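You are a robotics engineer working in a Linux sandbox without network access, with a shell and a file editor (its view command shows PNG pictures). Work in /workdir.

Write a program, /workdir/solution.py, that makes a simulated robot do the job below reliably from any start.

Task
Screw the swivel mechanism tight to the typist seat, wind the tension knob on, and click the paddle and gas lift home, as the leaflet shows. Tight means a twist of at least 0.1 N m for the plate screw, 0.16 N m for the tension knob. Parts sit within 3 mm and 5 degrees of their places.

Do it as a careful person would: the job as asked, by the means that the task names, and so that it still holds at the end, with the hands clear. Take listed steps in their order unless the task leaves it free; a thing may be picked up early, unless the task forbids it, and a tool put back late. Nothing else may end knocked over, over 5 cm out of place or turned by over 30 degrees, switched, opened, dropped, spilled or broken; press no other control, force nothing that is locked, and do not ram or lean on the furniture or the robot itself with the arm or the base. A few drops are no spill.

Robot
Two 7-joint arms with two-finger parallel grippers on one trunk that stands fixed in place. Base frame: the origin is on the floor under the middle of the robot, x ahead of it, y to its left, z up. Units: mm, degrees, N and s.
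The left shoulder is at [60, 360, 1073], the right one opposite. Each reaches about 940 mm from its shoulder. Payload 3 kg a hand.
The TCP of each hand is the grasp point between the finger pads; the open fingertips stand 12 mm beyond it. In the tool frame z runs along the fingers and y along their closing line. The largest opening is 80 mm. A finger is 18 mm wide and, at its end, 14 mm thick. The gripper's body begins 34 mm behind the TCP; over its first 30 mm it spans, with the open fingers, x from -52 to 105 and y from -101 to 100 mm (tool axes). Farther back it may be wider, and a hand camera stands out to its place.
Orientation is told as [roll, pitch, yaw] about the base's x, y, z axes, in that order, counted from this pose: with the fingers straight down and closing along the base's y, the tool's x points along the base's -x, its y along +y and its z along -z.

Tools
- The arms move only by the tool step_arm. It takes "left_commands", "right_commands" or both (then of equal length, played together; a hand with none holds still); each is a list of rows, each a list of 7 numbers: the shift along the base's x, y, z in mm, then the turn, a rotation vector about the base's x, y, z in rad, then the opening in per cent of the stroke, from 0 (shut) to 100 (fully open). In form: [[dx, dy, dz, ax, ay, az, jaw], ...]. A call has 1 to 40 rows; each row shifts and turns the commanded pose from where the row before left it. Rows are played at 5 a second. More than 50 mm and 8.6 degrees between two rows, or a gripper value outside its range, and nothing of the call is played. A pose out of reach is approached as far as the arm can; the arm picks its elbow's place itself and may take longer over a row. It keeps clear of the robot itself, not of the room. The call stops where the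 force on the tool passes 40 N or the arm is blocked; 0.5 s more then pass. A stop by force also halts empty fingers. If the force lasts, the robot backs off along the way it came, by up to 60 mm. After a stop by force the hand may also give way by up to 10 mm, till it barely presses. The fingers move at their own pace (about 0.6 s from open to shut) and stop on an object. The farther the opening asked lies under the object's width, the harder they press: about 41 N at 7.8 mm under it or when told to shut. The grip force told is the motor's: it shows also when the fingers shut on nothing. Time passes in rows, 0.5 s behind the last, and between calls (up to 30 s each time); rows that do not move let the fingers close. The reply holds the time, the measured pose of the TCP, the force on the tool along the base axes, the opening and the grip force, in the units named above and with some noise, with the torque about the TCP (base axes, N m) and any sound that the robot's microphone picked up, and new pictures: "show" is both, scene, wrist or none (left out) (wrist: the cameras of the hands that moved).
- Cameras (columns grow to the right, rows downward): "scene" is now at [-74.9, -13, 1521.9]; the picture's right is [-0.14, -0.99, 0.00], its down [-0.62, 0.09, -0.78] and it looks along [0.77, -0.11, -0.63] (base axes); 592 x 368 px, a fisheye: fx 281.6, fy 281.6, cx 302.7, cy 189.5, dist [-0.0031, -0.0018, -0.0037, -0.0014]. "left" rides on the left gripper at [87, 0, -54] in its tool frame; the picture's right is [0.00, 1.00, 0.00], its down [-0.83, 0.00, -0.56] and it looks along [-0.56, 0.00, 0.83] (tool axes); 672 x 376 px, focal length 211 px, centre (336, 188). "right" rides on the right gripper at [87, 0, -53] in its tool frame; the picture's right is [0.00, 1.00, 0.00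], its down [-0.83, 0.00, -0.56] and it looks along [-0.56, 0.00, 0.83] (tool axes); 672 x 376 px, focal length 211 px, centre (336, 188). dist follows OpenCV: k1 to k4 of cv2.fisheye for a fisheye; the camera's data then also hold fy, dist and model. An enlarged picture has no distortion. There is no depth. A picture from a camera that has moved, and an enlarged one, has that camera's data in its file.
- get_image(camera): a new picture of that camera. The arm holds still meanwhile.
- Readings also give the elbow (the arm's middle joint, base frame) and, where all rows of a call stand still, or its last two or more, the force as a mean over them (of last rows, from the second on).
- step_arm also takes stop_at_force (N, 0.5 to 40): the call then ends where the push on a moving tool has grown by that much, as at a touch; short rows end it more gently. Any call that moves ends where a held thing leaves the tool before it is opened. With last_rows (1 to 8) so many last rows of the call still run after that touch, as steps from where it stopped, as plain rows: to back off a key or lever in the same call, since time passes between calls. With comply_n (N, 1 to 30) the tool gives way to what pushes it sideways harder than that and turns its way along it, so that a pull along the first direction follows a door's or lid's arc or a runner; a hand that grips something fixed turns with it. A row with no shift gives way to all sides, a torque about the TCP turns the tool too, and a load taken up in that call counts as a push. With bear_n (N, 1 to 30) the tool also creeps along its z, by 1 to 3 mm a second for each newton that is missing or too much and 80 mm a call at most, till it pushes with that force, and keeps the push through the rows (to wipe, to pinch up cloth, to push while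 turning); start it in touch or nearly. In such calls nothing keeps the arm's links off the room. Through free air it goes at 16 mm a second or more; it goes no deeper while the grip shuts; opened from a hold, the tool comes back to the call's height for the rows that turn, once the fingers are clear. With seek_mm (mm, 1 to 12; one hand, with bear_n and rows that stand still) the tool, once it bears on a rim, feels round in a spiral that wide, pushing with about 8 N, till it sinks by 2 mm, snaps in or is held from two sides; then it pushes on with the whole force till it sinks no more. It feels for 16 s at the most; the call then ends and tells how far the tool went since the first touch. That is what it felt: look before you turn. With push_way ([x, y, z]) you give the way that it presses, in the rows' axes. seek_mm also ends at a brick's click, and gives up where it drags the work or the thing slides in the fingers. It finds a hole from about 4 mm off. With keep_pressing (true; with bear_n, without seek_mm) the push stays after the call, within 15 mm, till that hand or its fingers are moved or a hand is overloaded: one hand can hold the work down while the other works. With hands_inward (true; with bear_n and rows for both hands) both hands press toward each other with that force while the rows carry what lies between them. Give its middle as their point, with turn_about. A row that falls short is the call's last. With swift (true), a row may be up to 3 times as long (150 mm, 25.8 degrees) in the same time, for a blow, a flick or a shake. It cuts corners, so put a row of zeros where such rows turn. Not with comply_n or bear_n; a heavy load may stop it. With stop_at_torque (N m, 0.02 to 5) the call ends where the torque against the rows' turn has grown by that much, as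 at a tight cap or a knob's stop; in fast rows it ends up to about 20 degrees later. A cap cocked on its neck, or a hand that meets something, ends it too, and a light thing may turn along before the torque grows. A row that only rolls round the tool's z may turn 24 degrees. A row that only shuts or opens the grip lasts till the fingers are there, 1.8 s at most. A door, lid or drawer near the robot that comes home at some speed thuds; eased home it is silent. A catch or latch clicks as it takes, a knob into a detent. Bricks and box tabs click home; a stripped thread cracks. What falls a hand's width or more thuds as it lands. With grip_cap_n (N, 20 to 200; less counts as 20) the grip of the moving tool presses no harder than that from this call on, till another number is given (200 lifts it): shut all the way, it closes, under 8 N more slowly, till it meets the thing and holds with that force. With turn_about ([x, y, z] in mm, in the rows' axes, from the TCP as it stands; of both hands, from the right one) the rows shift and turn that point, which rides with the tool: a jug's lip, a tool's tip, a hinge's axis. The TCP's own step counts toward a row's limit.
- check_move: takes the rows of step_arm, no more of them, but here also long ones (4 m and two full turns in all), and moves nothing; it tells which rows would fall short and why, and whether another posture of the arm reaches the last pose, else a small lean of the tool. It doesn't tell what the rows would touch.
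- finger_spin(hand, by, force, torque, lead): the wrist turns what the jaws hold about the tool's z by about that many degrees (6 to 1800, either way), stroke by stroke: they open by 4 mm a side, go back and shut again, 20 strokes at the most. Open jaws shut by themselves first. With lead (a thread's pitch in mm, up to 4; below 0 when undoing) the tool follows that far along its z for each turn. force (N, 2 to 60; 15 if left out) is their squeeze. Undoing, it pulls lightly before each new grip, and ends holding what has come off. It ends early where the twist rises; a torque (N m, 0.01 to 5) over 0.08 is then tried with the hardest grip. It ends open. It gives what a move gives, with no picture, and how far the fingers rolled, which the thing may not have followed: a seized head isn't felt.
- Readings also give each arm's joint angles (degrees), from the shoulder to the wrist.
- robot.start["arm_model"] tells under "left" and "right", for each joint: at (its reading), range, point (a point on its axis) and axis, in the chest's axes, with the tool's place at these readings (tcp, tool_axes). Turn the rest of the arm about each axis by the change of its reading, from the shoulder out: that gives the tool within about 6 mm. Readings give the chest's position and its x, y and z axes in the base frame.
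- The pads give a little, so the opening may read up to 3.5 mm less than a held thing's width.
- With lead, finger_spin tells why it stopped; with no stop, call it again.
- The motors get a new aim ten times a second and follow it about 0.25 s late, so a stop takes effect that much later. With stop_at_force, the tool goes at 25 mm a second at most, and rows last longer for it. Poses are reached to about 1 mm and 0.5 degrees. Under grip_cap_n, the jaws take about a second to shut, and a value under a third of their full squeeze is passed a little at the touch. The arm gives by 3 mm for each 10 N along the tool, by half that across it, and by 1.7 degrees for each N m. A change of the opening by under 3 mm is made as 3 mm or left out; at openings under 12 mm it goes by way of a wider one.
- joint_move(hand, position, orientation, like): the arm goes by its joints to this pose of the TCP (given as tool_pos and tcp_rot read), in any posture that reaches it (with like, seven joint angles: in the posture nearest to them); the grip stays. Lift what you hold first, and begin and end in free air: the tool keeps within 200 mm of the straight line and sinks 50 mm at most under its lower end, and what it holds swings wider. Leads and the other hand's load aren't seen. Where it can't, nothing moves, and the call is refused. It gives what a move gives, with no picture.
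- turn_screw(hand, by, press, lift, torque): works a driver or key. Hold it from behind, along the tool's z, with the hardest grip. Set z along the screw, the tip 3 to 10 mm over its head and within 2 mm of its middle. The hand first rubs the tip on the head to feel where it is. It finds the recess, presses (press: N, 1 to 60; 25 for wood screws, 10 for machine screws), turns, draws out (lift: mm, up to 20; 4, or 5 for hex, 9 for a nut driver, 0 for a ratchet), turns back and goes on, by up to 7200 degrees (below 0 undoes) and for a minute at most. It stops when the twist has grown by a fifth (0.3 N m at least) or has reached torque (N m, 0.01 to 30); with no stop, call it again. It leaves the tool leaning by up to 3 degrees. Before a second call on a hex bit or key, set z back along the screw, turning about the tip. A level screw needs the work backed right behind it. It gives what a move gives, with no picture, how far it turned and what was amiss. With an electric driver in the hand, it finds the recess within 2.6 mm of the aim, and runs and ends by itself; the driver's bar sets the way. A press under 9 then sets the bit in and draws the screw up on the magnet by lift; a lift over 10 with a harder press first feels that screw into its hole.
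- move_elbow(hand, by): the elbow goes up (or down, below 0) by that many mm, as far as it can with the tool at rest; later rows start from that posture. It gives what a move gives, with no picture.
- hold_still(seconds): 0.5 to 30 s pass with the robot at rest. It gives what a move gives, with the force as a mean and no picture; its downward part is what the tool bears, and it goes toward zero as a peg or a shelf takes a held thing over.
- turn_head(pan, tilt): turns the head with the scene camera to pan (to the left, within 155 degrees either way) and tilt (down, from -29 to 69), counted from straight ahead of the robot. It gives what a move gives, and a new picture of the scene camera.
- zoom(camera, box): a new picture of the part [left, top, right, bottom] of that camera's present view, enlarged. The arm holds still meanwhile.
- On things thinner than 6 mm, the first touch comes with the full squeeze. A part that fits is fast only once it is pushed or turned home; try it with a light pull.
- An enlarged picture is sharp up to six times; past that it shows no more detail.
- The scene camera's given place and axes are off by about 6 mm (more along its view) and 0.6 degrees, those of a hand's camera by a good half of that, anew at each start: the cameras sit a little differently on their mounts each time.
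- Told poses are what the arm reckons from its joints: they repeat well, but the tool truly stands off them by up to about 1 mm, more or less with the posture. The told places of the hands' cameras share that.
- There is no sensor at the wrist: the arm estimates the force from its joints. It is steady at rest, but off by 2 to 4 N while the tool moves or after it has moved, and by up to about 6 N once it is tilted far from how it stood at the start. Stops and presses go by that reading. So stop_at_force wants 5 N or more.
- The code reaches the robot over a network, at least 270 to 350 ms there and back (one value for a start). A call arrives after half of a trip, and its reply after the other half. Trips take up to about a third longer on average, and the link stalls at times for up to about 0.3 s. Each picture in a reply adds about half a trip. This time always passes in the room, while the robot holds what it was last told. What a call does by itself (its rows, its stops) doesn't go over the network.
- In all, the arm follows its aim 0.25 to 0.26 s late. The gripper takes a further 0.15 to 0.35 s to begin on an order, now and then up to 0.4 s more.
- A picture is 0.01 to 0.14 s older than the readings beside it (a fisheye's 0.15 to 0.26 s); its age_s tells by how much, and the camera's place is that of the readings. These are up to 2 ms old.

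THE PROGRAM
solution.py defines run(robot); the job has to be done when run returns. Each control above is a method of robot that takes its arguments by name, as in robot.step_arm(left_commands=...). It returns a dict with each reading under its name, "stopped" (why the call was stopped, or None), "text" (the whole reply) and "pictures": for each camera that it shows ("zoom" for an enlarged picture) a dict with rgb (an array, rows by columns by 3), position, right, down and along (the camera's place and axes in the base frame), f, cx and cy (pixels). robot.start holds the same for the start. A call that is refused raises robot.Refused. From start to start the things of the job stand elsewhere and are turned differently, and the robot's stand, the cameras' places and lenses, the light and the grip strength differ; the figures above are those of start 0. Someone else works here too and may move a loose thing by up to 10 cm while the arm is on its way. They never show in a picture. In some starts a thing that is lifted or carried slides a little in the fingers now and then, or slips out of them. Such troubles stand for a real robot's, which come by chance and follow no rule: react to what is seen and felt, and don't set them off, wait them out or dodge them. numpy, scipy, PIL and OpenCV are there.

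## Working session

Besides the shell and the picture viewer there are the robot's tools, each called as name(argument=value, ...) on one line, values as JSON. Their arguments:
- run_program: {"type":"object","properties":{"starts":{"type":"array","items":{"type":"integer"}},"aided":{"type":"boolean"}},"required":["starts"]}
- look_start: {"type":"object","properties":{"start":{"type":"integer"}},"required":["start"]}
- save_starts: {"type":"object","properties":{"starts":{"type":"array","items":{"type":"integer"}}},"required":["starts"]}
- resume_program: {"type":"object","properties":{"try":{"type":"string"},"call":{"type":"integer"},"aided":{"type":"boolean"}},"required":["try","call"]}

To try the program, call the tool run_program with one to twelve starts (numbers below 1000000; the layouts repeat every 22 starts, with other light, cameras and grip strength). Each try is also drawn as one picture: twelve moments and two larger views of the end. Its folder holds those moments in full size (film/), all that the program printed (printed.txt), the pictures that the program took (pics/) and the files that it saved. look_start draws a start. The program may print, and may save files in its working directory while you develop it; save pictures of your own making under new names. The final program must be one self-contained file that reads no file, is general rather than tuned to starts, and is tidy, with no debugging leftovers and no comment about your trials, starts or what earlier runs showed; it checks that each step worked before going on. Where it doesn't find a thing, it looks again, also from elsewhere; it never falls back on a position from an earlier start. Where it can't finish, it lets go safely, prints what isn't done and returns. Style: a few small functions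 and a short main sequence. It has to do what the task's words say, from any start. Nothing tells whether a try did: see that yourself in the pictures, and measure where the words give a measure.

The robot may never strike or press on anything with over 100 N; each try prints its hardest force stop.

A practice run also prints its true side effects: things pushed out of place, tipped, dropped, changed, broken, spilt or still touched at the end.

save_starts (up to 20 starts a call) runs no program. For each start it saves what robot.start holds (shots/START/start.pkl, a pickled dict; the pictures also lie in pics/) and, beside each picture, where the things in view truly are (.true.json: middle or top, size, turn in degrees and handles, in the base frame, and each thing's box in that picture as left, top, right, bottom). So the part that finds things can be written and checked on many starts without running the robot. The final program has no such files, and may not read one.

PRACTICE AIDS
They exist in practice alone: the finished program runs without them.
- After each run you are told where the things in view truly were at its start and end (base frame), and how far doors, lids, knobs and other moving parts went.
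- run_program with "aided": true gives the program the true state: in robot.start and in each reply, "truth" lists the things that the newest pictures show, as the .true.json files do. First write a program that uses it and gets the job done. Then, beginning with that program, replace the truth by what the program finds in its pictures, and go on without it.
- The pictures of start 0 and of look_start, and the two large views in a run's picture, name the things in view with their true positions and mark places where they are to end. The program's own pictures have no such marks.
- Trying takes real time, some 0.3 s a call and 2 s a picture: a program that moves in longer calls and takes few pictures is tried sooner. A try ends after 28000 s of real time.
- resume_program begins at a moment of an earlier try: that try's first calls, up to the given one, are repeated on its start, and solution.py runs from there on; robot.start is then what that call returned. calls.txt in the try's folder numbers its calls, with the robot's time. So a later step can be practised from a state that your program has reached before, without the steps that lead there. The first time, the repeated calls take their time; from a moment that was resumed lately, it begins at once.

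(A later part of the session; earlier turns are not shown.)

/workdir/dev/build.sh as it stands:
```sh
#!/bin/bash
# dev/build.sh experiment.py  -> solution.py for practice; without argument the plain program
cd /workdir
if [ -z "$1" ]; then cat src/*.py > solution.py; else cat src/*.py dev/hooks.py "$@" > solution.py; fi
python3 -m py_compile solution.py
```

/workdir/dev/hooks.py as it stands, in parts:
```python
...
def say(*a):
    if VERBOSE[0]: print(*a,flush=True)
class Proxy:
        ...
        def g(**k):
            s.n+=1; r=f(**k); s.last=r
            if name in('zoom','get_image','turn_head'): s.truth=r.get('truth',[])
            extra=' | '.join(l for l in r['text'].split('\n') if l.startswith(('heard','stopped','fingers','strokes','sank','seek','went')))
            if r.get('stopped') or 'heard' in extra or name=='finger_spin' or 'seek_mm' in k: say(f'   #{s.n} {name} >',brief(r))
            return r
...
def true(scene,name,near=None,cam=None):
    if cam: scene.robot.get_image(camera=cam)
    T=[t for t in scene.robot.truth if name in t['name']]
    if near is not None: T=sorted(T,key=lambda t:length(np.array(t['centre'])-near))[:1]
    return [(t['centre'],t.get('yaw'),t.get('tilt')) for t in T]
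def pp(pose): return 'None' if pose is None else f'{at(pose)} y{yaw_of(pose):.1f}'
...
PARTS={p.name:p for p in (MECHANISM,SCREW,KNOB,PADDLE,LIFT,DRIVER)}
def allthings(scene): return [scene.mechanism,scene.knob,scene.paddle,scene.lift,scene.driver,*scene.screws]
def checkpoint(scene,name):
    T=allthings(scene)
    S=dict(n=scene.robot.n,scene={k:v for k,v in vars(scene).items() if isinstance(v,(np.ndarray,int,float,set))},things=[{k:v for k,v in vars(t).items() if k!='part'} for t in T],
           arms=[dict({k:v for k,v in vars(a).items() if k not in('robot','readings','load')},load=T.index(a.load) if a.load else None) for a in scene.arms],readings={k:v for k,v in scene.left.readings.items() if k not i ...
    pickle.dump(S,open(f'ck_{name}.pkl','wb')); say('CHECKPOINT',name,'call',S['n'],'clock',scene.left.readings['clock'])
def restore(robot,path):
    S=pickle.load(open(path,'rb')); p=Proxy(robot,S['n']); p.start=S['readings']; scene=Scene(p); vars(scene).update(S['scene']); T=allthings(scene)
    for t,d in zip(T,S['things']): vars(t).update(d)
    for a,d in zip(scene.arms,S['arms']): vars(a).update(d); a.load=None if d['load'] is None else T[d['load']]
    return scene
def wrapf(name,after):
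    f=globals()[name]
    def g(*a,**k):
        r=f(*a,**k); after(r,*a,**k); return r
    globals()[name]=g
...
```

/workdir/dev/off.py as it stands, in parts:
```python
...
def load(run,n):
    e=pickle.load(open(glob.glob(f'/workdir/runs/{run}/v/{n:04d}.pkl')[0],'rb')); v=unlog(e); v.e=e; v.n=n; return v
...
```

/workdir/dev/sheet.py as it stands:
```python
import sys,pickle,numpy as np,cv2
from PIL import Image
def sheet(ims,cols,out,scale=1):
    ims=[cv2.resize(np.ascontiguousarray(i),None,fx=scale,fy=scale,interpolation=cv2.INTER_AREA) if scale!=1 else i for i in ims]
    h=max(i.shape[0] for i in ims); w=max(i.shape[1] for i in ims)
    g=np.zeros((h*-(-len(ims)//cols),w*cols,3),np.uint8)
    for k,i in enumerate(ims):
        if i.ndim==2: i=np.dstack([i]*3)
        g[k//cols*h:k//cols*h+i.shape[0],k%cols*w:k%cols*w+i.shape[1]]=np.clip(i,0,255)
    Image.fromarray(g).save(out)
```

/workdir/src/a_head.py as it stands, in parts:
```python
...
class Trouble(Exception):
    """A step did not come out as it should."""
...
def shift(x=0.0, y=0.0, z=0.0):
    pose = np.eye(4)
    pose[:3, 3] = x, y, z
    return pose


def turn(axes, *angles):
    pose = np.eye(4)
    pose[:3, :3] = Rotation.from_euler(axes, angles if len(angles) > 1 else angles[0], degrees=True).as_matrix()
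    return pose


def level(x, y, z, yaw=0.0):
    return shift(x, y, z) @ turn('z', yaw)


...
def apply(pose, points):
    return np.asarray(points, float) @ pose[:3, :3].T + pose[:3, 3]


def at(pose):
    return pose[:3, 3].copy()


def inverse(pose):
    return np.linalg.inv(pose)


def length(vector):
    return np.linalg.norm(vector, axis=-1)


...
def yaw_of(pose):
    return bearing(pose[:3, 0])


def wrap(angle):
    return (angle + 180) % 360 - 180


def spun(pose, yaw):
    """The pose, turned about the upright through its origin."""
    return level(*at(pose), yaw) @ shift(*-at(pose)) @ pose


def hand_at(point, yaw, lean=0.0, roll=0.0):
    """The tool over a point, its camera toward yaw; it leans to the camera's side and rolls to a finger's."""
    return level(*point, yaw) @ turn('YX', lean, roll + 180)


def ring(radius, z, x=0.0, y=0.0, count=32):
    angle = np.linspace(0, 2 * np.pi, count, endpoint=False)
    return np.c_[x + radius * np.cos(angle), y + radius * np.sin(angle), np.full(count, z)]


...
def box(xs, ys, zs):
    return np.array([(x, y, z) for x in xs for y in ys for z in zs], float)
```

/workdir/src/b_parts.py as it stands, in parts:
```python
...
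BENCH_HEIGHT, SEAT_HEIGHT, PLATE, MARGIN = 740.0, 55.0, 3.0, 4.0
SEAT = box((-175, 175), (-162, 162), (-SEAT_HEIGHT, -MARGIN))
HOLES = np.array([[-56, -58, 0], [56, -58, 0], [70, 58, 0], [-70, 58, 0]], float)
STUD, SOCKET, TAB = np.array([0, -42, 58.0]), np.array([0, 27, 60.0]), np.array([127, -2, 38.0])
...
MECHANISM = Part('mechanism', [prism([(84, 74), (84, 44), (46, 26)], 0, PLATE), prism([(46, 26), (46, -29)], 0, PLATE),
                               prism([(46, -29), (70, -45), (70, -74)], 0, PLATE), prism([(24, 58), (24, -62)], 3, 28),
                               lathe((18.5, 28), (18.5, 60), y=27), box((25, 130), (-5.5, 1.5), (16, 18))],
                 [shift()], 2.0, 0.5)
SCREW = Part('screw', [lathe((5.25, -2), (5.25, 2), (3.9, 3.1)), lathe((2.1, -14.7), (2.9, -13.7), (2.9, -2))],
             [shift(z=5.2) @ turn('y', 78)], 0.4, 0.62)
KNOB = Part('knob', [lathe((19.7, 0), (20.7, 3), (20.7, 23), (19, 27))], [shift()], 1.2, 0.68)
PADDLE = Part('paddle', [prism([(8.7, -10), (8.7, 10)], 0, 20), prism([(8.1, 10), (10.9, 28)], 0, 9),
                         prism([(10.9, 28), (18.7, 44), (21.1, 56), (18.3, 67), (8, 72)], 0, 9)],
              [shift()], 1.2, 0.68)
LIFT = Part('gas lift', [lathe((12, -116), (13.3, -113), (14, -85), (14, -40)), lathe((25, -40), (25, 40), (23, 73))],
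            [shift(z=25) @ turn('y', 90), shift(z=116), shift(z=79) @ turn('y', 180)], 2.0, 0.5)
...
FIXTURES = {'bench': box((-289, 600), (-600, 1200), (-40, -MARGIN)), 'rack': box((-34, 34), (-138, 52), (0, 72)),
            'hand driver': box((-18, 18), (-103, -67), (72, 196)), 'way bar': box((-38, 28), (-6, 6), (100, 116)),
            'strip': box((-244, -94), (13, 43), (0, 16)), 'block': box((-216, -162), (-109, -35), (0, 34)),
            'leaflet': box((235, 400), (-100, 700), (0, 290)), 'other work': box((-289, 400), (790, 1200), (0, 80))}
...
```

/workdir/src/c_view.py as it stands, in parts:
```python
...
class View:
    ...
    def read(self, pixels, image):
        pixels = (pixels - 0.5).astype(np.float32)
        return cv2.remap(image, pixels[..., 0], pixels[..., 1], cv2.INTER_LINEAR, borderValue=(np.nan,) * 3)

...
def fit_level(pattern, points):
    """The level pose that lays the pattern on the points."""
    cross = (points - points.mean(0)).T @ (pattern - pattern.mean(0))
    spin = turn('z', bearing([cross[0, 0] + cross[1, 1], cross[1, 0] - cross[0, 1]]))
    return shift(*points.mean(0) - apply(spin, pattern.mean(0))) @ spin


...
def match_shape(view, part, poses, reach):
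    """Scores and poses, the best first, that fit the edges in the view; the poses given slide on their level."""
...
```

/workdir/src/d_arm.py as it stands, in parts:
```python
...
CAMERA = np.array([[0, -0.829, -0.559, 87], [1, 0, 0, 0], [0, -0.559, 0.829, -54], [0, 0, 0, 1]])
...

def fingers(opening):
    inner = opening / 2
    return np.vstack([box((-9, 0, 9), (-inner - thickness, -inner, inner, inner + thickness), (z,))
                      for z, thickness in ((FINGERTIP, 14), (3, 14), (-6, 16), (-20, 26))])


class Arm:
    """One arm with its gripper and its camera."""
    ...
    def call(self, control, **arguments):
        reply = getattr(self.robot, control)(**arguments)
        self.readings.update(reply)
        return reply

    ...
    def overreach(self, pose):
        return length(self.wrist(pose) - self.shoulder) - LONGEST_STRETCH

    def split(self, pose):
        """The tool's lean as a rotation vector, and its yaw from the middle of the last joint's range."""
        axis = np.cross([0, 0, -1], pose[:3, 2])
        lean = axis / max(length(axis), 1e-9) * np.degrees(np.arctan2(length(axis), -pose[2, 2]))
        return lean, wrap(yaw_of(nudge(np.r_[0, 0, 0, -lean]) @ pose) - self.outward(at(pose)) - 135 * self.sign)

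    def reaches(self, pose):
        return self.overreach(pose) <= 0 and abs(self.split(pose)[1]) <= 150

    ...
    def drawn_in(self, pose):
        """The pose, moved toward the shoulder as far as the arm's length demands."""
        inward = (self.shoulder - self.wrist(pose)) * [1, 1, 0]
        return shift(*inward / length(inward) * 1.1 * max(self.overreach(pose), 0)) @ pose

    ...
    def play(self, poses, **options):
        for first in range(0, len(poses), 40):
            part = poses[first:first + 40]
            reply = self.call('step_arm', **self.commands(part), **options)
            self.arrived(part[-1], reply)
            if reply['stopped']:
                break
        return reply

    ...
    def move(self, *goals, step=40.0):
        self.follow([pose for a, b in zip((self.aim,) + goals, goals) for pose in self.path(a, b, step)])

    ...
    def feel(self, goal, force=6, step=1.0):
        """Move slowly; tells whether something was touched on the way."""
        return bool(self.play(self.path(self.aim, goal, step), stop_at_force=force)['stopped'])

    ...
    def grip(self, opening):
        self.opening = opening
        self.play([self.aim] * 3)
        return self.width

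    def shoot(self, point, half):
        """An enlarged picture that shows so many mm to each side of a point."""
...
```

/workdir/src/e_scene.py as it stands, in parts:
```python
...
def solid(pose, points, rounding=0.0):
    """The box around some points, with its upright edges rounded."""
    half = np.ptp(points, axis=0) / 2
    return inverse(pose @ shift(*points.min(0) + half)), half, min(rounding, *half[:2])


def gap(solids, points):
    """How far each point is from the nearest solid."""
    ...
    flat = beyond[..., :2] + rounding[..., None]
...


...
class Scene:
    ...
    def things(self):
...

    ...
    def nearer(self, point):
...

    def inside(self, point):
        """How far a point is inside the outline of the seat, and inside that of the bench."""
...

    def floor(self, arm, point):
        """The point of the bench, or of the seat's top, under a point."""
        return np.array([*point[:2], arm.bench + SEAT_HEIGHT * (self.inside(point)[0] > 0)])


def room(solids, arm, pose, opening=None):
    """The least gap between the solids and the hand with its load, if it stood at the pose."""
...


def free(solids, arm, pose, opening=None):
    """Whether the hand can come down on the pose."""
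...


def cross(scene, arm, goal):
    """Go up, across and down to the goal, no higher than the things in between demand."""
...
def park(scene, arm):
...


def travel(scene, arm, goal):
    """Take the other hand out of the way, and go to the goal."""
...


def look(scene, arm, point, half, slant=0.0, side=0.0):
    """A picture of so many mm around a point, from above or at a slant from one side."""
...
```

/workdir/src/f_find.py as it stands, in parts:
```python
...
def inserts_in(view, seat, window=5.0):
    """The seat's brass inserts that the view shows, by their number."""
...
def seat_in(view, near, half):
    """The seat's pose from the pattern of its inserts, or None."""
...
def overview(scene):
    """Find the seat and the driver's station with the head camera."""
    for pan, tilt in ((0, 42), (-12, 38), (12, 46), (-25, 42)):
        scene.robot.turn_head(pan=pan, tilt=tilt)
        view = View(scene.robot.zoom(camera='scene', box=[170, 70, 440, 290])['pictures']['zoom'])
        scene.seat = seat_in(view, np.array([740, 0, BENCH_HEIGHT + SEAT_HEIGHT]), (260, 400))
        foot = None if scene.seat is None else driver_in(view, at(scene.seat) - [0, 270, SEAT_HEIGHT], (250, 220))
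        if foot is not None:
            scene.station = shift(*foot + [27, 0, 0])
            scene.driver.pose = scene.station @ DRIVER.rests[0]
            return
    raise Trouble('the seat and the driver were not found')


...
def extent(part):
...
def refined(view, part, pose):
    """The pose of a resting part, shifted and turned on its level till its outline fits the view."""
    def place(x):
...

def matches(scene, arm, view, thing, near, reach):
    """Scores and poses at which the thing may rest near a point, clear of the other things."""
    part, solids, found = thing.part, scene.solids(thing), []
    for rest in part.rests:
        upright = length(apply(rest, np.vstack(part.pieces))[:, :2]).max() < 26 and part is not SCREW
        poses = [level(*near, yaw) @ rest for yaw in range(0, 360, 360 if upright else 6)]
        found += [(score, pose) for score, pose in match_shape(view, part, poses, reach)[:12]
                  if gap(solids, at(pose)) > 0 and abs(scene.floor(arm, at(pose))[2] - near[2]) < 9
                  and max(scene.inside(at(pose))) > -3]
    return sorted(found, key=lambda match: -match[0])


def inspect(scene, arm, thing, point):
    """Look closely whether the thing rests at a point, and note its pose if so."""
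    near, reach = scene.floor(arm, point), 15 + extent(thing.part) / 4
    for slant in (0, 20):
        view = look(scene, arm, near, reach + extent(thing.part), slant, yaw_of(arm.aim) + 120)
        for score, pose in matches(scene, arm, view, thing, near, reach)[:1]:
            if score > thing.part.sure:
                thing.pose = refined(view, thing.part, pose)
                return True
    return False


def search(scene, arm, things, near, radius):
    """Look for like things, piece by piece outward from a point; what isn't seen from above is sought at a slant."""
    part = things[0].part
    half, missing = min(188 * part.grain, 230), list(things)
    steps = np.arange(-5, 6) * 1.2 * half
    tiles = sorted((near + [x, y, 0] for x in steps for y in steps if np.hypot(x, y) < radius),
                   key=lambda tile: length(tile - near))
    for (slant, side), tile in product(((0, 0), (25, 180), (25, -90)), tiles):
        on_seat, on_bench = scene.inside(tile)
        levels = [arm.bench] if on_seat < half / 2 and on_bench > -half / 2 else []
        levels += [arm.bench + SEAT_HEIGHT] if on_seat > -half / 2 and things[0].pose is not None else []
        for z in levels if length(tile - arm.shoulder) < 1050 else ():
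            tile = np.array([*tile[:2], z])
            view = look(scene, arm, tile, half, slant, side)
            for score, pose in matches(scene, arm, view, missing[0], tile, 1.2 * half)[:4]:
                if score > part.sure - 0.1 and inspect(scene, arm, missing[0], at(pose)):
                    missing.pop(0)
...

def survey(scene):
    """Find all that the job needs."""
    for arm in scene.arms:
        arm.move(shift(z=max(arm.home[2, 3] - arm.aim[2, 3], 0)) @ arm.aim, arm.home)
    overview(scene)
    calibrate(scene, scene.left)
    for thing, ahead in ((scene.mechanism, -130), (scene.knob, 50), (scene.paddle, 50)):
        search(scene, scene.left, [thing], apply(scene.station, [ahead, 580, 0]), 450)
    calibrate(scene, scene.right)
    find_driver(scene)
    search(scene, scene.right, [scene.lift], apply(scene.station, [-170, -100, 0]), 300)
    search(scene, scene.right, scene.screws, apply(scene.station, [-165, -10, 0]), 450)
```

View /workdir/my/a.png

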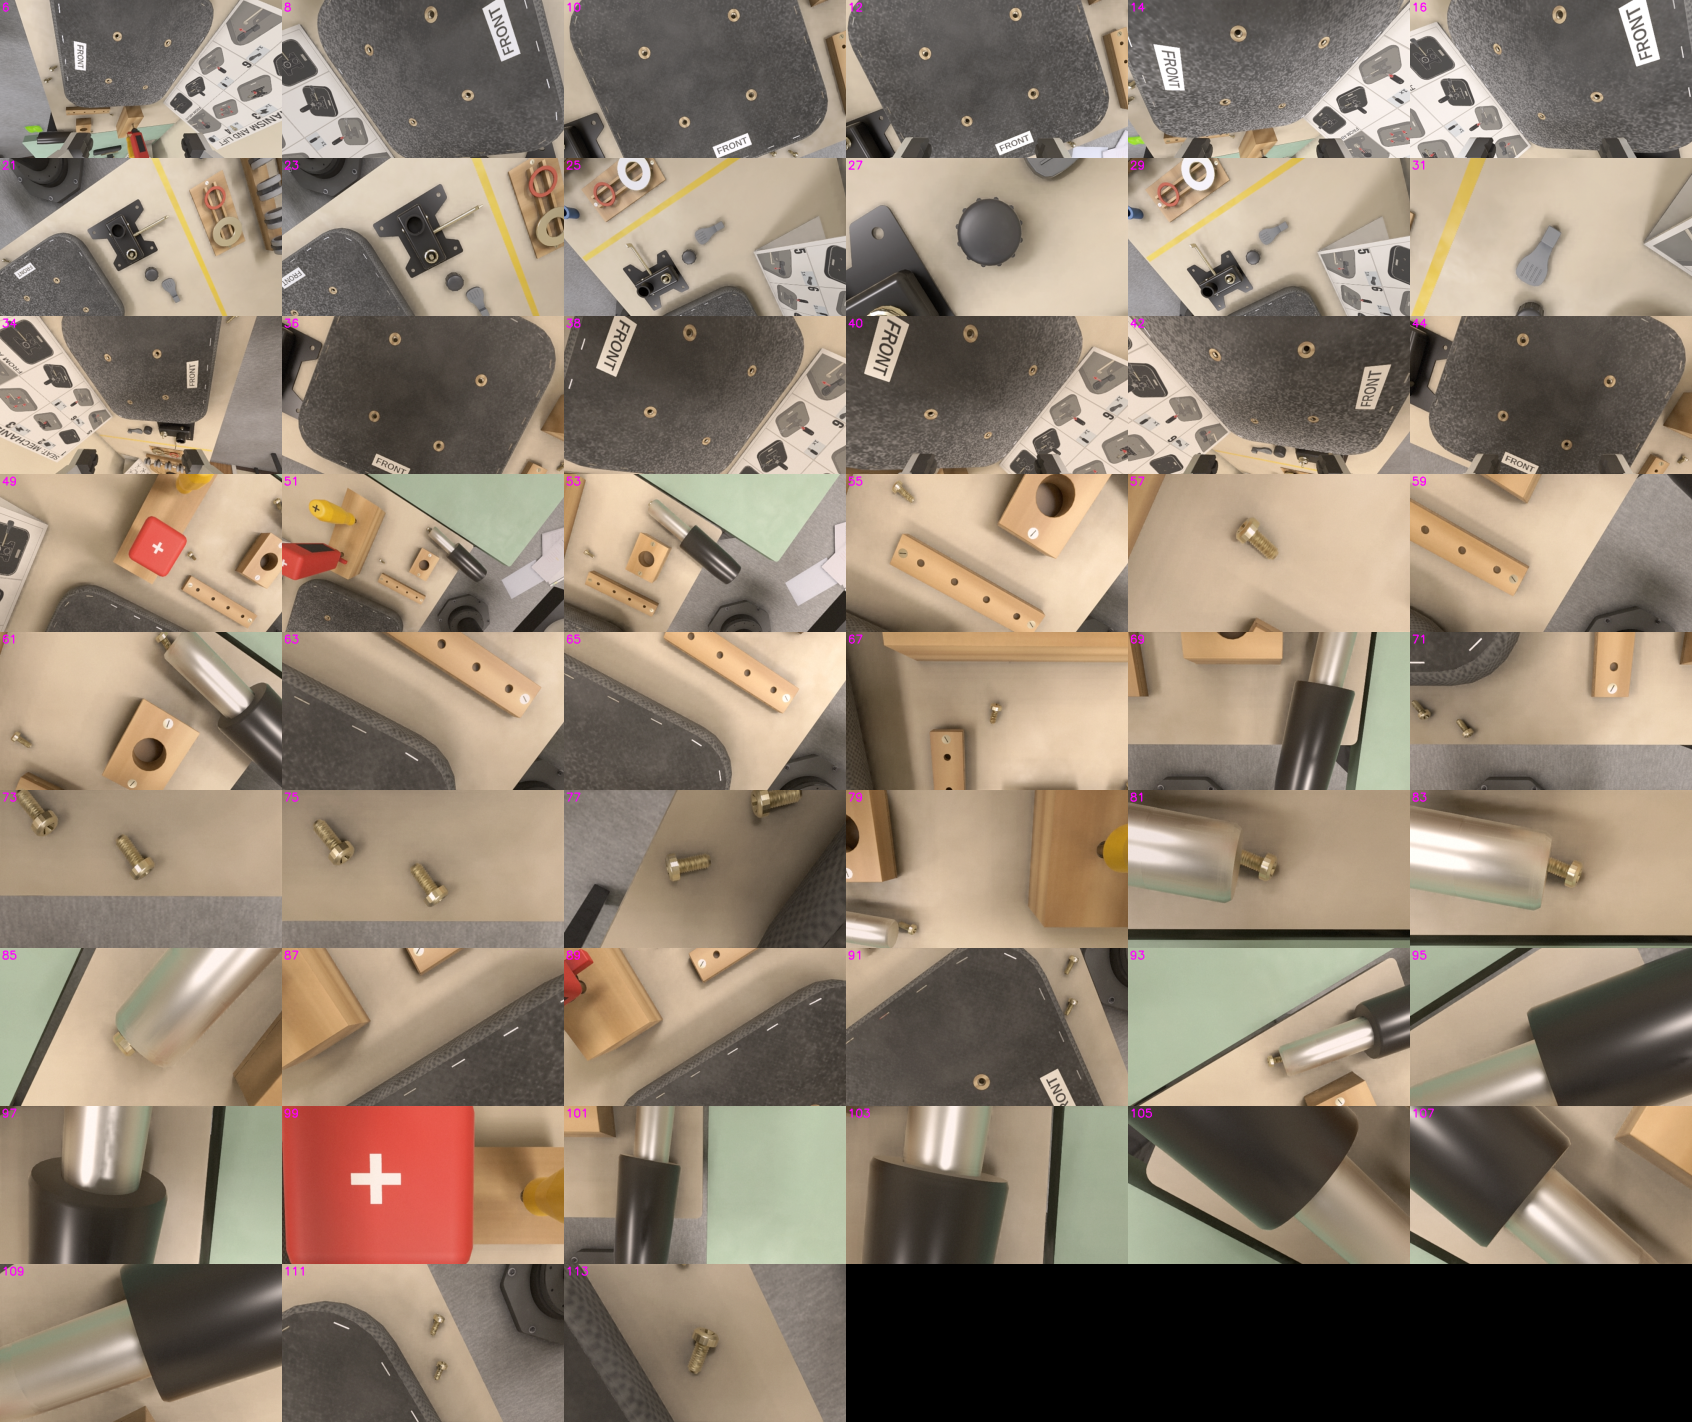

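```bash
cd /workdir && python3 - <<'E'
p='/workdir/src/f_find.py'; s=open(p).read()
a=s.index('def matches'); b=s.index('def survey')
s=s[:a]+'''def matches(scene, arm, view, thing, near, reach):
    """Scores and poses at which the thing may rest on the level of a point, in plain view of the camera."""
    part, solids, found = thing.part, scene.solids(thing), []
    for rest in part.rests:
        round_one = rest[2, 2] ** 2 > 0.99 and part in (KNOB, LIFT)
        poses = [level(*near, yaw) @ rest for yaw in range(0, 360, 360 if round_one else 6)]
        for score, pose in match_shape(view, part, poses, reach)[:12]:
            sight = np.linspace(at(pose), at(view.pose), 40)
            if gap(solids, sight).min() > 0.5 and abs(scene.floor(arm, at(pose))[2] - near[2]) < 9 \\
                    and max(scene.inside(at(pose))) > -3:
                found.append((score, pose))
    return sorted(found, key=lambda match: -match[0])


def inspect(scene, arm, thing, point, slants=(0,)):
    """Look closely whether the thing rests at a point, and note its pose if so."""
    near, reach = scene.floor(arm, point), 15 + extent(thing.part) / 4
    for slant in slants:
        view = look(scene, arm, near, reach + extent(thing.part), slant, yaw_of(arm.aim) + 120)
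        for score, pose in matches(scene, arm, view, thing, near, reach)[:1]:
            if score > thing.part.sure:
                thing.pose = refined(view, thing.part, pose)
                return True
    return False


def tiles(scene, arm, near, radius, half, seat_too):
    """Points that cover the bench, and the seat's top if asked, outward from a point."""
    steps = np.arange(-5, 6) * 1.25 * half
    for x, y in sorted(product(steps, steps), key=lambda step: np.hypot(1.3 * step[0], step[1])):
        tile = near + [x, y, 0]
        on_seat, on_bench = scene.inside(tile)
        if np.hypot(x, y) < radius and length(tile - arm.shoulder) < 1050:
            if on_seat < half / 2 and on_bench > -half / 2:
                yield np.array([*tile[:2], arm.bench])
            if on_seat > -half / 2 and seat_too:
                yield np.array([*tile[:2], arm.bench + SEAT_HEIGHT])


def search(scene, arm, things, near, radius, sides=((0, 0), (25, 180), (25, -90))):
    """Look for like things around a point, first from above and then at a slant; tells whether all were found."""
    part, missing = things[0].part, list(things)
    half, seat_too = min(250 * part.grain, 230), things[0].pose is not None
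    for (slant, side), tile in product(sides, tiles(scene, arm, near, radius, half, seat_too)):
        view = look(scene, arm, tile, half, slant, side)
        for score, pose in matches(scene, arm, view, missing[0], tile, 1.3 * half)[:5]:
            if score > part.sure - 0.04 and gap(scene.solids(missing[0], 'bench', 'seat'), at(pose)) > part.grain * 10 \\
                    and inspect(scene, arm, missing[0], at(pose)):
                missing.pop(0)
                if not missing:
                    return True
    return False


def find(scene, arm, thing):
    """Look at the thing where it was; if it has gone from there, search around."""
    last = at(thing.pose)
    if not (inspect(scene, arm, thing, last, (0, 20)) or search(scene, arm, [thing], last, 300)):
        raise Trouble(f'the {thing.part.name} was not found')


def find_seat(scene, arm):
    """Measure the pose of the bare seat by its inserts."""
    for slant in (0, 15, 25):
        near = scene.floor(arm, at(scene.seat))
        view = look(scene, arm, near, 110 + 4 * slant, slant, yaw_of(arm.aim) + 120)
        rough = seat_in(view, near, 220)
        found = {} if rough is None else inserts_in(view, rough)
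        if len(found) == len(HOLES):
            return scene.move_seat(fit_level(HOLES, np.array(list(found.values()))))
    raise Trouble('the inserts of the seat were not seen')


'''+s[b:]
s=s.replace("gap(scene.solids(missing[0], 'bench', 'seat'), at(pose)) > part.grain * 10","gap(scene.solids(missing[0]), at(pose)) > 0.5")
s=s.replace("apply(scene.station, [-165, -10, 0]), 450)","apply(scene.station, [-225, 0, 0]), 450, [(0, 0)])")
s=s.replace("scene.station = shift(*foot + [27, 0, 0])","scene.station = shift(*foot + [22, 0, 0])")
open(p,'w').write(s)

p='/workdir/src/e_scene.py'; s=open(p).read()
s=s.replace('''    def floor(self''','''    def move_seat(self, pose):
        """Note a new pose of the seat; what lies on it has gone along."""
        for thing in self.things():
            if self.inside(at(thing.pose))[0] > 0:
                thing.pose = pose @ inverse(self.seat) @ thing.pose
        self.seat = pose

    def squared_seat(self):
        """The seat's pose, turned by quarters so that its x points away from the robot, and its half sizes."""
        quarters = round(yaw_of(self.seat) / 90)
        return self.seat @ turn('z', -90 * quarters), np.roll(SEAT.max(0)[:2], quarters)

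    def floor(self''')
open(p,'w').write(s)

p='/workdir/src/d_arm.py'; s=open(p).read()
a=s.index('HAND = '); b=s.index('def fingers')
s=s[:a]+'''HAND = np.vstack([box((-20, 0, 20), np.linspace(-101, 101, 15), (-34,)), box((-20, 20), (-101, 0, 101), (-64, -100)),
                  box((-52, -36), np.linspace(-45, 45, 7), (-44, -75)), box((45, 65, 86), (-30, -10, 10, 30), (-41,)),
                  box((105,), (-30, -10, 10, 30), (-54, -80)),
                  *(ring(radius, z, count=12) for radius, z in ((50, -110), (55, -150), (62, -200), (62, -260)))])


'''+s[b:]
s=s.replace('''        self.opening = opening
        self.play([self.aim] * 3)
''','''        self.opening = opening
        self.play([self.aim] * 4)
''')
open(p,'w').write(s)
E
cat > src/g_handle.py <<'E'


# ---------------------------------------------------------------- taking things up and putting them down

# pose: the tool in the part's frame; opening: before the fingers shut; widths: the least and most they then read
Grip = namedtuple('Grip', 'pose opening widths cost')
LEANS = (0, 15, -15, 25, -25, 35, -35, 45, -45)


def low_grip(thing, point, floor, yaw, lean, depth):
    """The tool in the thing's frame, with the point so deep along the fingers and their ends just over the floor."""
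    hand = hand_at((0, 0, 0), yaw, lean)
    x, y, _ = apply(thing.pose, point) - apply(hand, [depth * np.clip(lean / 35, -0.7, 0.7), 0, depth])
    return inverse(thing.pose) @ shift(x, y, floor + 1.1 - apply(hand, fingers(0))[:, 2].min()) @ hand


def grips_from_above(thing, floor):
    """The ways to take a resting thing."""
    part, yaw = thing.part, yaw_of(thing.pose)
    if part is SCREW:
        return [Grip(low_grip(thing, [0, 0, -min(abs(off), 50) / 10], floor, yaw + off + flip, lean, 8.5),
                     24 + abs(off) / 9, (8, 12 if off == 0 else 20), abs(off) / 2 + abs(lean) / 8)
                for off, flip, lean in product((0, 20, -20, 45, -45, 70, -70, 90), (0, 180), LEANS)]
    if part is KNOB:
        return [Grip(low_grip(thing, [0, 0, 0], floor + 2, side, lean, 0), 58, (36, 44), abs(lean) / 2)
                for side, lean in product(range(0, 360, 20), LEANS)]
    if part is PADDLE:
        return [Grip(low_grip(thing, [0, 0, 0], floor + rise, yaw + side, lean, 3), 34, (15, 22), abs(lean) / 3 + rise)
                for (side, rise), lean in product(((90, 1), (270, 1), (0, 12), (180, 12)), LEANS)]
    if part is MECHANISM:
        return [Grip(hand_at(SOCKET - [0, 0, 12], side, lean), 60, (33, 39), abs(lean) / 2 + abs(side % 180 - 90) / 15)
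                for side, lean in product(range(0, 360, 15), LEANS[:5])]
    across = [turn('z', side) @ hand_at((0, 0, 0), 0, lean + 90) for side, lean in product(range(0, 360, 10), (0, 180))]
    return [Grip(pose, 72, (46, 52), 20 * (1 + (thing.pose @ pose)[2, 2])) for pose in across]


def ease(scene, arm, thing, pose, opening):
    """How well the hand can work at a pose: by the room around it and by the ranges of the arm."""
    around = scene.solids(thing, 'bench', *(['seat'] if scene.inside(at(pose))[0] > 0 else []))
    return min(room(around, arm, pose, opening), 15) - max(abs(arm.split(pose)[1]) - 60, 0) / 20 \
        - max(arm.overreach(pose) + 30, 0) / 5


def choose(scene, arm, thing, grips, goals):
    """The best grip, and the best goal for it, that leave the hand free at both ends; or None."""
    here, there = scene.solids(), scene.solids(thing)
    grips = [grip for grip in grips if free(here, arm, thing.pose @ grip.pose, grip.opening)]
    for grip in sorted(grips, key=lambda grip: grip.cost - ease(scene, arm, thing, thing.pose @ grip.pose, grip.opening)):
        fits = [(ease(scene, arm, thing, goal @ grip.pose, grip.opening) - cost, goal)
                for goal, cost in goals if free(there, arm, goal @ grip.pose, grip.opening)]
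        if fits:
            return grip, max(fits, key=lambda fit: fit[0])[1]
    return None


def take(scene, arm, thing, grip):
    """Look at the thing once more from just over it, come down on it and grip it."""
    part, arm.opening = thing.part, grip.opening
    travel(scene, arm, arm.drawn_in(shift(z=20 + min(extent(part), 50)) @ thing.pose @ grip.pose))
    view = arm.shoot(at(thing.pose), extent(part) + 10)
    seen = match_shape(view, part, [spun(thing.pose, yaw) for yaw in (0, -6, 6)], 8 * part.grain)
    if not seen or seen[0][0] < 0.7 * part.sure:
        raise Trouble(f'the {part.name} is no longer where it was')
    thing.pose = refined(view, part, thing.pose if part is KNOB else seen[0][1])
    if arm.feel(thing.pose @ grip.pose, force=12, step=4):
        raise Trouble(f'the fingers met something beside the {part.name}')
    if not grip.widths[0] < arm.grip(0) < grip.widths[1]:
        raise Trouble(f'the fingers missed the {part.name}')
    arm.load, arm.held = thing, inverse(grip.pose)


def let_go(arm, opening, rise=30):
    """Open the fingers and draw them off upward."""
    if arm.load:
        arm.load.pose, arm.load = arm.pose @ arm.held, None
    arm.grip(opening)
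    arm.move(arm.drawn_in(shift(z=rise) @ arm.aim), step=10)


def put(scene, arm, goal):
    """Set the load down at a pose and let it go."""
    thing, hand = arm.load, goal @ inverse(arm.held)
    travel(scene, arm, shift(z=10) @ hand)
    arm.feel(shift(z=0.3) @ hand, force=8, step=2)
    let_go(arm, arm.width + 14)
    thing.pose = goal


def carry(scene, arm, thing, goals):
    """Move a resting thing to one of the goals, each a pose with its cost; tells whether the hand found a way."""
    choice = choose(scene, arm, thing, grips_from_above(thing, scene.floor(arm, at(thing.pose))[2]), goals)
    if choice:
        take(scene, arm, thing, choice[0])
        put(scene, arm, choice[1])
        find(scene, arm, thing)
    return bool(choice)


def resting_places(scene, arm, thing, near, keep_off=()):
    """Poses at which the thing can rest with room around it, the nearer to a point the cheaper."""
    rest = shift(*-scene.floor(arm, at(thing.pose))) @ thing.pose
    cloud = np.vstack([piece.mean(0) + share * (piece[::3] - piece.mean(0))
                       for piece in thing.part.pieces for share in (1, 0.6, 0.2)])
    steps, places = np.arange(-300, 301, 20), []
    for step in sorted(product(steps, steps), key=lambda step: np.hypot(*step)):
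        spot = scene.floor(arm, near[:2] + step)
        on_seat, on_bench = scene.inside(spot)
        if on_seat > extent(thing.part) + 15 or (on_seat < 0 and on_bench > 35):
            solids = scene.solids(thing, 'bench', *(['seat'] if on_seat > 0 else [])) + list(keep_off)
            poses = (level(*spot, yaw) @ rest for yaw in range(0, 360, 15 if thing.part is LIFT else 45))
            places += [(pose, np.hypot(*step) / 20) for pose in poses if gap(solids, apply(pose, cloud)).min() > 10]
        if len(places) > 80:
            break
    return places


def set_aside(scene, thing, keep_off):
    """Move a thing that is in the way to the nearest free place."""
    arm = scene.nearer(at(thing.pose))
    find(scene, arm, thing)
    if not carry(scene, arm, thing, resting_places(scene, arm, thing, at(thing.pose), keep_off)):
        raise Trouble(f'no free place for the {thing.part.name}')
E
cat > src/h_steps.py <<'E'


# ---------------------------------------------------------------- making ready

def level_grips(screw, floor):
    """The ways to take a lying screw by its head with the hand nearly in line with it."""
    return [Grip(low_grip(screw, [0, 0, 0], floor, yaw_of(screw.pose) + 180, -lean, 8.5), 24, (8, 12), -lean)
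            for lean in (72, 66, 60)]


def lies_ready(scene, screw):
    """Whether the screw lies at the near edge of the seat, its head toward the robot."""
    seat, half = scene.squared_seat()
    pose = inverse(seat) @ screw.pose
    return abs(pose[0, 3] + half[0] - 30) < 12 and abs(pose[1, 3]) < 100 and abs(wrap(yaw_of(pose) - 180)) < 20


def edge_places(scene, screw):
    """The free places for a screw along the near edge of the seat, clear of where the lever will be."""
    seat, half = scene.squared_seat()
    taken = [at(other.pose) for other in scene.screws if other is not screw and other.pose is not None]
    taken += [apply(scene.seat, TAB * [1, 1, 0])]
    poses = [(seat @ level(30 - half[0], y, 0, 180) @ SCREW.rests[0], abs(y) / 20) for y in (-84, -42, 0, 42, 84)]
    return [(pose, cost) for pose, cost in poses if length(np.subtract(taken, at(pose))).min() > 32]


def lay_ready(scene, screw):
    """Bring a screw to the near edge of the seat; one that had to be taken askew needs a second go."""
    for _ in range(4):
        if lies_ready(scene, screw):
            return
        arms = sorted(scene.arms, key=lambda arm: length(at(screw.pose) - arm.shoulder) + 100 * arm.sign)
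        if not any(carry(scene, arm, screw, edge_places(scene, screw)) for arm in arms):
            nearest = min((thing for thing in (scene.lift, scene.knob, scene.paddle, scene.mechanism)
                           if not thing.fitted), key=lambda thing: gap(thing.solids(), at(screw.pose))[0])
            set_aside(scene, nearest, [solid(screw.pose, box(*[(-70, 70)] * 3))])
    raise Trouble('a screw could not be laid ready')


def pinch(scene, way):
    """Poses of both shut hands at the seat's sides from which they have room to draw it along the way."""
    seat, half = scene.squared_seat()
    solids = scene.solids()
    for ahead in (-60, -85, -30, 0, 30):
        hands = [[seat @ hand_at((ahead, arm.sign * (half[1] + 19), -10), yaw * arm.sign, lean)
                  for yaw, lean in ((-90, 0), (90, 0))] for arm in scene.arms]
        hands = [[pose for pose in poses if free(solids, arm, pose, 0) and all(
            arm.reaches(moved) and room(scene.solids('seat'), arm, moved, 0) > MARGIN
            for share in np.linspace(0, 1.2, 8) for moved in [shift(*share * way) @ pose])]
            for arm, poses in zip(scene.arms, hands)]
        if all(hands):
            return [poses[0] for poses in hands]
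    return None


def move_both(scene, step, rows, **options):
    """Shift both hands by so many equal steps, the first for the left hand and the second for the right."""
    commands = {}
    for arm, each in zip(scene.arms, step):
        commands.update(arm.commands(shift(*each * k) @ arm.aim for k in range(1, rows + 1)))
    stopped = scene.left.call('step_arm', **commands, **options)['stopped']
    for arm in scene.arms:
        arm.aim = arm.pose
    return stopped


def draw_seat(scene, hands, way):
    """Press the seat between both hands and slide it."""
    for arm, pose in zip(scene.arms, hands):
        arm.opening = 0
        cross(scene, arm, pose)
    inward = np.array([[0, -1.0, 0], [0, 1.0, 0]]) @ scene.squared_seat()[0][:3, :3].T
    middle = (at(scene.left.pose) - at(scene.right.pose)) / 2
    press = dict(bear_n=25, hands_inward=True, turn_about=list(map(float, middle)))
    move_both(scene, 2 * inward, 5)
    move_both(scene, 0 * inward, 6, **press)
    rows = int(np.ceil(length(way) / 5))
    stopped = move_both(scene, [way / rows] * 2, rows, **press)
    move_both(scene, -3 * inward, 6)
    move_both(scene, [np.array([0, 0, 15.0])] * 2, 5)
    scene.move_seat(shift(*way * (0.5 if stopped else 0.9)) @ scene.seat)


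def bring_seat_near(scene):
    """Slide the seat to where the arms reach all of its holes."""
    for _ in range(5):
        x, y, _ = at(scene.seat)
        goal = max(655, scene.station[0, 3] - 174), max(min(y, 70), min(y, scene.station[1, 3] + 245))
        way = np.clip([goal[0] - x, goal[1] - y, 0], -150, 0)
        if length(way) < 15:
            return
        seat, half = scene.squared_seat()
        swept = solid(seat, box((way[0] - half[0] - 15, half[0]), (way[1] - half[1] - 8, half[1] + 8), (-99, 0)), 60)
        loose = [thing for thing in (scene.mechanism, scene.knob, scene.paddle, scene.lift)
                 if scene.inside(at(thing.pose))[0] < 0]
        gaps = [gap([swept], apply(thing.pose, np.vstack(thing.part.pieces))).min() for thing in loose]
        hands = pinch(scene, way)
        if min(gaps) < 0 or hands is None:
            set_aside(scene, loose[np.argmin(gaps)], [(swept[0], swept[1] + [20, 60, 0], 0)])
        else:
            draw_seat(scene, hands, way)
            find_seat(scene, scene.left)
    raise Trouble('the seat could not be brought near')
E
cat > dev/x2.py <<'E'
wrapf('take',lambda r,s,a,t,g:(say(' take',a.side,t.part.name,pp(t.pose),'lean',a.split(a.pose)[0],'cost',round(g.cost,1),'w',a.width,'#',s.robot.n)))
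wrapf('put',lambda r,s,a,g:(say(' put',pp(g),'#',s.robot.n)))
wrapf('move_both',lambda r,s,*a,**k:say('  both',r,at(s.left.pose),s.left.force,at(s.right.pose),s.right.force))
wrapf('find_seat',lambda r,s,a:say('seat',a.side,pp(s.seat),true(s,'seat')))
def run(robot):
    scene=restore(robot,'/workdir/runs/023_start5/ck_survey.pkl')
    for s in scene.screws: lay_ready(scene,s)
    checkpoint(scene,'laid')
    bring_seat_near(scene)
    checkpoint(scene,'near')
E
cat > dev/fake.py <<'E'
# kinematic stand-in for planning tests: perception is replaced by the stored poses
exec(open('/workdir/dev/off.py').read())
import time
class Fake:
    Refused=type('Refused',(Exception,),{})
    def __init__(s,readings): s.start=dict(readings); s.r=dict(readings); s.n=0; s.rows=0; s.worst=-999; s.truth=[]
    def step_arm(s,**k):
        s.n+=1
        for side in('left','right'):
            rows=k.get(side+'_commands') or []
            assert len(rows)<=40
            for r in rows:
                assert length(r[:3])<=50.01 and length(r[3:6])<=np.radians(8.6),r
                s.r[side+'_tool_pos']=np.add(s.r[side+'_tool_pos'],r[:3])
                s.r[side+'_tcp_rot']=(Rotation.from_rotvec(r[3:6])*Rotation.from_euler('xyz',s.r[side+'_tcp_rot'],degrees=True)).as_euler('xyz',degrees=True)
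                s.r[side+'_gripper_width']=r[6]*.8; s.rows+=1
        return dict(s.r,stopped=None,text='')
def take(scene,arm,thing,grip):
    arm.opening=grip.opening
    travel(scene, arm, arm.drawn_in(shift(z=20 + min(extent(thing.part), 50)) @ thing.pose @ grip.pose))
    arm.feel(thing.pose@grip.pose,step=4); arm.grip(np.mean(grip.widths))
    arm.load,arm.held=thing,inverse(grip.pose); LOG.append(f'{arm.side[0]}:{thing.part.name.split()[-1]}({grip.cost:.0f})')
def find(scene,arm,thing): look(scene,arm,scene.floor(arm,at(thing.pose)),15+1.25*extent(thing.part))
def find_seat(scene,arm): look(scene,arm,at(scene.seat),110)
Arm.shoot=lambda s,p,h:None
LOG=[]
E
cat > /tmp/v.py <<'E'
exec(open('/workdir/dev/fake.py').read())
h=open('/workdir/dev/hooks.py').read()
exec(h[h.index('def allthings'):h.index('def wrapf')].replace("p=Proxy(robot,S['n']); p.start=S['readings']","p=Fake(S['readings'])"))
scene=restore(None,'/workdir/runs/023_start5/ck_survey.pkl'); t=time.time()
for s in scene.screws: lay_ready(scene,s); print(LOG,time.time()-t); LOG.clear()
print(at(scene.lift.pose),yaw_of(scene.lift.pose))
bring_seat_near(scene); print(LOG,at(scene.seat),time.time()-t)
E
python3 /tmp/v.py
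```

```text
Traceback (most recent call last):
  File "/tmp/v.py", line 5, in <module>
    for s in scene.screws: lay_ready(scene,s); print(LOG,time.time()-t); LOG.clear()
                           ~~~~~~~~~^^^^^^^^^
  File "/workdir/src/h_steps.py", line 36, in lay_ready
    set_aside(scene, nearest, [solid(screw.pose, box(*[(-70, 70)] * 3))])
    ~~~~~~~~~^^^^^^^^^^^^^^^^^^^^^^^^^^^^^^^^^^^^^^^^^^^^^^^^^^^^^^^^^^^^
  File "/workdir/src/g_handle.py", line 121, in set_aside
    if not carry(scene, arm, thing, resting_places(scene, arm, thing, at(thing.pose), keep_off)):
                                    ~~~~~~~~~~~~~~^^^^^^^^^^^^^^^^^^^^^^^^^^^^^^^^^^^^^^^^^^^^^
  File "/workdir/src/g_handle.py", line 106, in resting_places
    spot = scene.floor(arm, near[:2] + step)
  File "/workdir/src/e_scene.py", line 73, in floor
    return np.array([*point[:2], arm.bench + SEAT_HEIGHT * (self.inside(point)[0] > 0)])
                                                            ~~~~~~~~~~~^^^^^^^
  File "/workdir/src/e_scene.py", line 56, in inside
    return [-gap([solid(pose, outline * [1, 1, 99] + [0, 0, 999], rounding)], point)[0]
             ~~~^^^^^^^^^^^^^^^^^^^^^^^^^^^^^^^^^^^^^^^^^^^^^^^^^^^^^^^^^^^^^^^^^^^^
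  File "/workdir/src/e_scene.py", line 14, in gap
    beyond = abs(np.atleast_2d(points) @ inward[:, 0, :3, :3].transpose(0, 2, 1) + inward[..., :3, 3]) - half
                 ~~~~~~~~~~~~~~~~~~~~~~^~~~~~~~~~~~~~~~~~~~~~~~~~~~~~~~~~~~~~~~~
ValueError: matmul: Input operand 1 has a mismatch in its core dimension 0, with gufunc signature (n?,k),(k,m?)->(n?,m?) (size 3 is different from 2)
```

```bash
cd /workdir && python3 - <<'E'
p='/workdir/src/e_scene.py'; s=open(p).read()
s=s.replace("""        return [-gap([solid(pose, outline * [1, 1, 99] + [0, 0, 999], rounding)], point)[0]
""","""        return [-gap([solid(pose, np.r_[outline + [0, 0, 2000], outline - [0, 0, 2000]], rounding)], [*point[:2], 0])[0]
""")
open(p,'w').write(s)
E
python3 /tmp/v.py && dev/build.sh dev/x2.py
```

```text
Traceback (most recent call last):
  File "/tmp/v.py", line 5, in <module>
    for s in scene.screws: lay_ready(scene,s); print(LOG,time.time()-t); LOG.clear()
                           ~~~~~~~~~^^^^^^^^^
  File "/workdir/src/h_steps.py", line 36, in lay_ready
    set_aside(scene, nearest, [solid(screw.pose, box(*[(-70, 70)] * 3))])
    ~~~~~~~~~^^^^^^^^^^^^^^^^^^^^^^^^^^^^^^^^^^^^^^^^^^^^^^^^^^^^^^^^^^^^
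  File "/workdir/src/g_handle.py", line 122, in set_aside
    raise Trouble(f'no free place for the {thing.part.name}')
Trouble: no free place for the gas lift
```

```bash
cd /workdir && cat >> dev/fake.py <<'E'
h=open('/workdir/dev/hooks.py').read()
exec(h[h.index('def allthings'):h.index('def wrapf')].replace("p=Proxy(robot,S['n']); p.start=S['readings']","p=Fake(S['readings'])"))
def why(scene,arm,pose,opening,*but):
    names=[n for n in FIXTURES]+['seat']+[t.part.name for t in scene.things() for _ in t.solids()]
    out=[(round(room([s],arm,pose,opening),1),n) for s,n in zip(scene.solids(),names)]
    return sorted(out)[:3],round(arm.overreach(pose)),round(arm.split(pose)[1])
E
cat > /tmp/v.py <<'E'
exec(open('/workdir/dev/fake.py').read())
scene=restore(None,'/workdir/runs/023_start5/ck_survey.pkl'); t=time.time(); a=scene.right
s=scene.screws[0]
G=grips_from_above(s,a.bench)
print(len(edge_places(scene,s)))
for g in sorted(G,key=lambda g:g.cost)[:4]: print(g.cost,why(scene,a,s.pose@g.pose,g.opening))
G=grips_from_above(scene.lift,a.bench)
for g in sorted(G,key=lambda g:g.cost)[:4]: print(g.cost,why(scene,a,scene.lift.pose@g.pose,g.opening))
E
python3 /tmp/v.py
```

```text
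5
0.0 ([(np.float64(-21.4), 'rack'), (np.float64(-11.4), 'driver'), (np.float64(1.4), 'hand driver')], -108, 116)
0.0 ([(np.float64(-18.4), 'rack'), (np.float64(-11.4), 'driver'), (np.float64(3.6), 'way bar')], -108, -64)
1.875 ([(np.float64(-37.7), 'rack'), (np.float64(-16.8), 'driver'), (np.float64(-1.8), 'way bar')], -59, 116)
1.875 ([(np.float64(-11.1), 'driver'), (np.float64(-5.2), 'rack'), (np.float64(-3.1), 'hand driver')], -148, 116)
2.220446049250313e-15 ([(np.float64(5.0), 'gas lift'), (np.float64(16.0), 'gas lift'), (np.float64(16.5), 'bench')], -310, -50)
2.220446049250313e-15 ([(np.float64(5.0), 'gas lift'), (np.float64(16.0), 'gas lift'), (np.float64(16.5), 'bench')], -310, 130)
0.3038449397558396 ([(np.float64(5.0), 'gas lift'), (np.float64(8.0), 'bench'), (np.float64(16.0), 'gas lift')], -306, -50)
0.3038449397558396 ([(np.float64(5.0), 'gas lift'), (np.float64(8.0), 'bench'), (np.float64(16.0), 'gas lift')], -311, 130)
```

```bash
cd /workdir && cat > /tmp/v.py <<'E'
exec(open('/workdir/dev/fake.py').read())
scene=restore(None,'/workdir/runs/023_start5/ck_survey.pkl'); t=time.time(); a=scene.right
S=scene.solids()
for s in scene.screws:
    R=[]
    for off,lean in product(range(0,360,10),range(-45,46,5)):
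        p=s.pose@low_grip(s,[0,0,-3],a.bench,yaw_of(s.pose)+off,lean,8.5)
        R.append((round(min(room(S,a,shift(z=r)@p,26) for r in (0,25,60,120)),1),off,lean,a.reaches(p)))
    print(at(s.pose),[(float(r),o,l,bool(k)) for r,o,l,k in sorted(R)[::-1][:8]],sum(r[0]>4 for r in R))
E
python3 /tmp/v.py; ls runs/00[3-9]*/film runs/010*/film | head -30
```

```text
[ 732.77 -280.01  745.4 ] [(-0.3, 30, -40, True), (-2.6, 40, -40, False), (-3.0, 180, 25, True), (-3.3, 10, -40, True), (-3.4, 20, -40, True), (-3.9, 340, -40, True), (-4.1, 180, 20, True), (-4.1, 170, 20, True)] 0
[ 529.31 -101.81  745.4 ] [(5.1, 350, 45, True), (5.1, 350, 40, True), (5.1, 350, 35, True), (5.1, 350, 30, True), (5.1, 350, 25, True), (5.1, 350, 20, True), (5.1, 350, 15, True), (5.1, 350, 10, True)] 74
[ 655.37 -422.52  745.4 ] [(0.6, 190, -45, True), (0.1, 190, -30, True), (0.1, 10, 30, True), (-0.1, 10, -15, True), (-0.2, 190, -25, True), (-0.2, 190, -35, True), (-0.2, 10, 35, True), (-0.2, 10, 25, True)] 0
[545.85 -63.42 745.4 ] [(4.5, 330, 45, True), (4.5, 320, 40, True), (4.5, 150, -45, True), (4.5, 140, -40, True), (4.3, 320, 15, True), (4.3, 140, -15, True), (4.1, 320, 35, True), (4.1, 140, -35, True)] 8
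runs/003_start0/film:
00_0s.png
01_0s.png
02_0s.png
03_0s.png
04_0s.png
05_0s.png
06_3s.png
07_3s.png
08_3s.png
09_3s.png
10_3s.png
11_3s.png

runs/004_start0/film:
00_0s.png
01_6s.png
02_6s.png
03_11s.png
04_11s.png
05_16s.png
06_16s.png
07_24s.png
08_24s.png
09_31s.png
10_31s.png
11_35s.png

runs/005_start0/film:
00_0s.png
```

```bash
cd /workdir && cat > /tmp/x.py <<'E'
def run(robot):
    scene=restore(robot,'/workdir/runs/023_start5/ck_survey.pkl'); L,R=scene.arms
    park(scene,R); R.opening=26
    c=np.array([480,-150,1080.])
    for name,rp,eye,lp in (('side',hand_at(c,180),c+[-25,380,45],(270,-56)),('front',hand_at(c,90),c+[0,420,40],(270,-56)),('back',hand_at(c,270),c+[0,380,40],(270,-56)),('under',hand_at(c,180,0,70),None,(270,-36))):
        R.move(rp)
        cam=hand_at((0,0,0),*lp)@CAMERA
        target=apply(rp,[25,0,-50])
        if eye is None:
            rp=hand_at(c,90,-75); R.move(rp); target=apply(rp,[25,0,-50]); lp=(270,-66); cam=hand_at((0,0,0),*lp)@CAMERA; eye=target+380*rp[:3,2]
        L.move(hand_at(eye-at(cam),*lp))
        v=L.shoot(target,105); v.e=R.pose
        pickle.dump((dict(rgb=v.rgb,f=v.f,centre=v.centre,told=v.told,pose=v.pose),R.pose),open(f'hand_{name}.pkl','wb'))
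E
dev/build.sh /tmp/x.py
```

```text
(no output)
```

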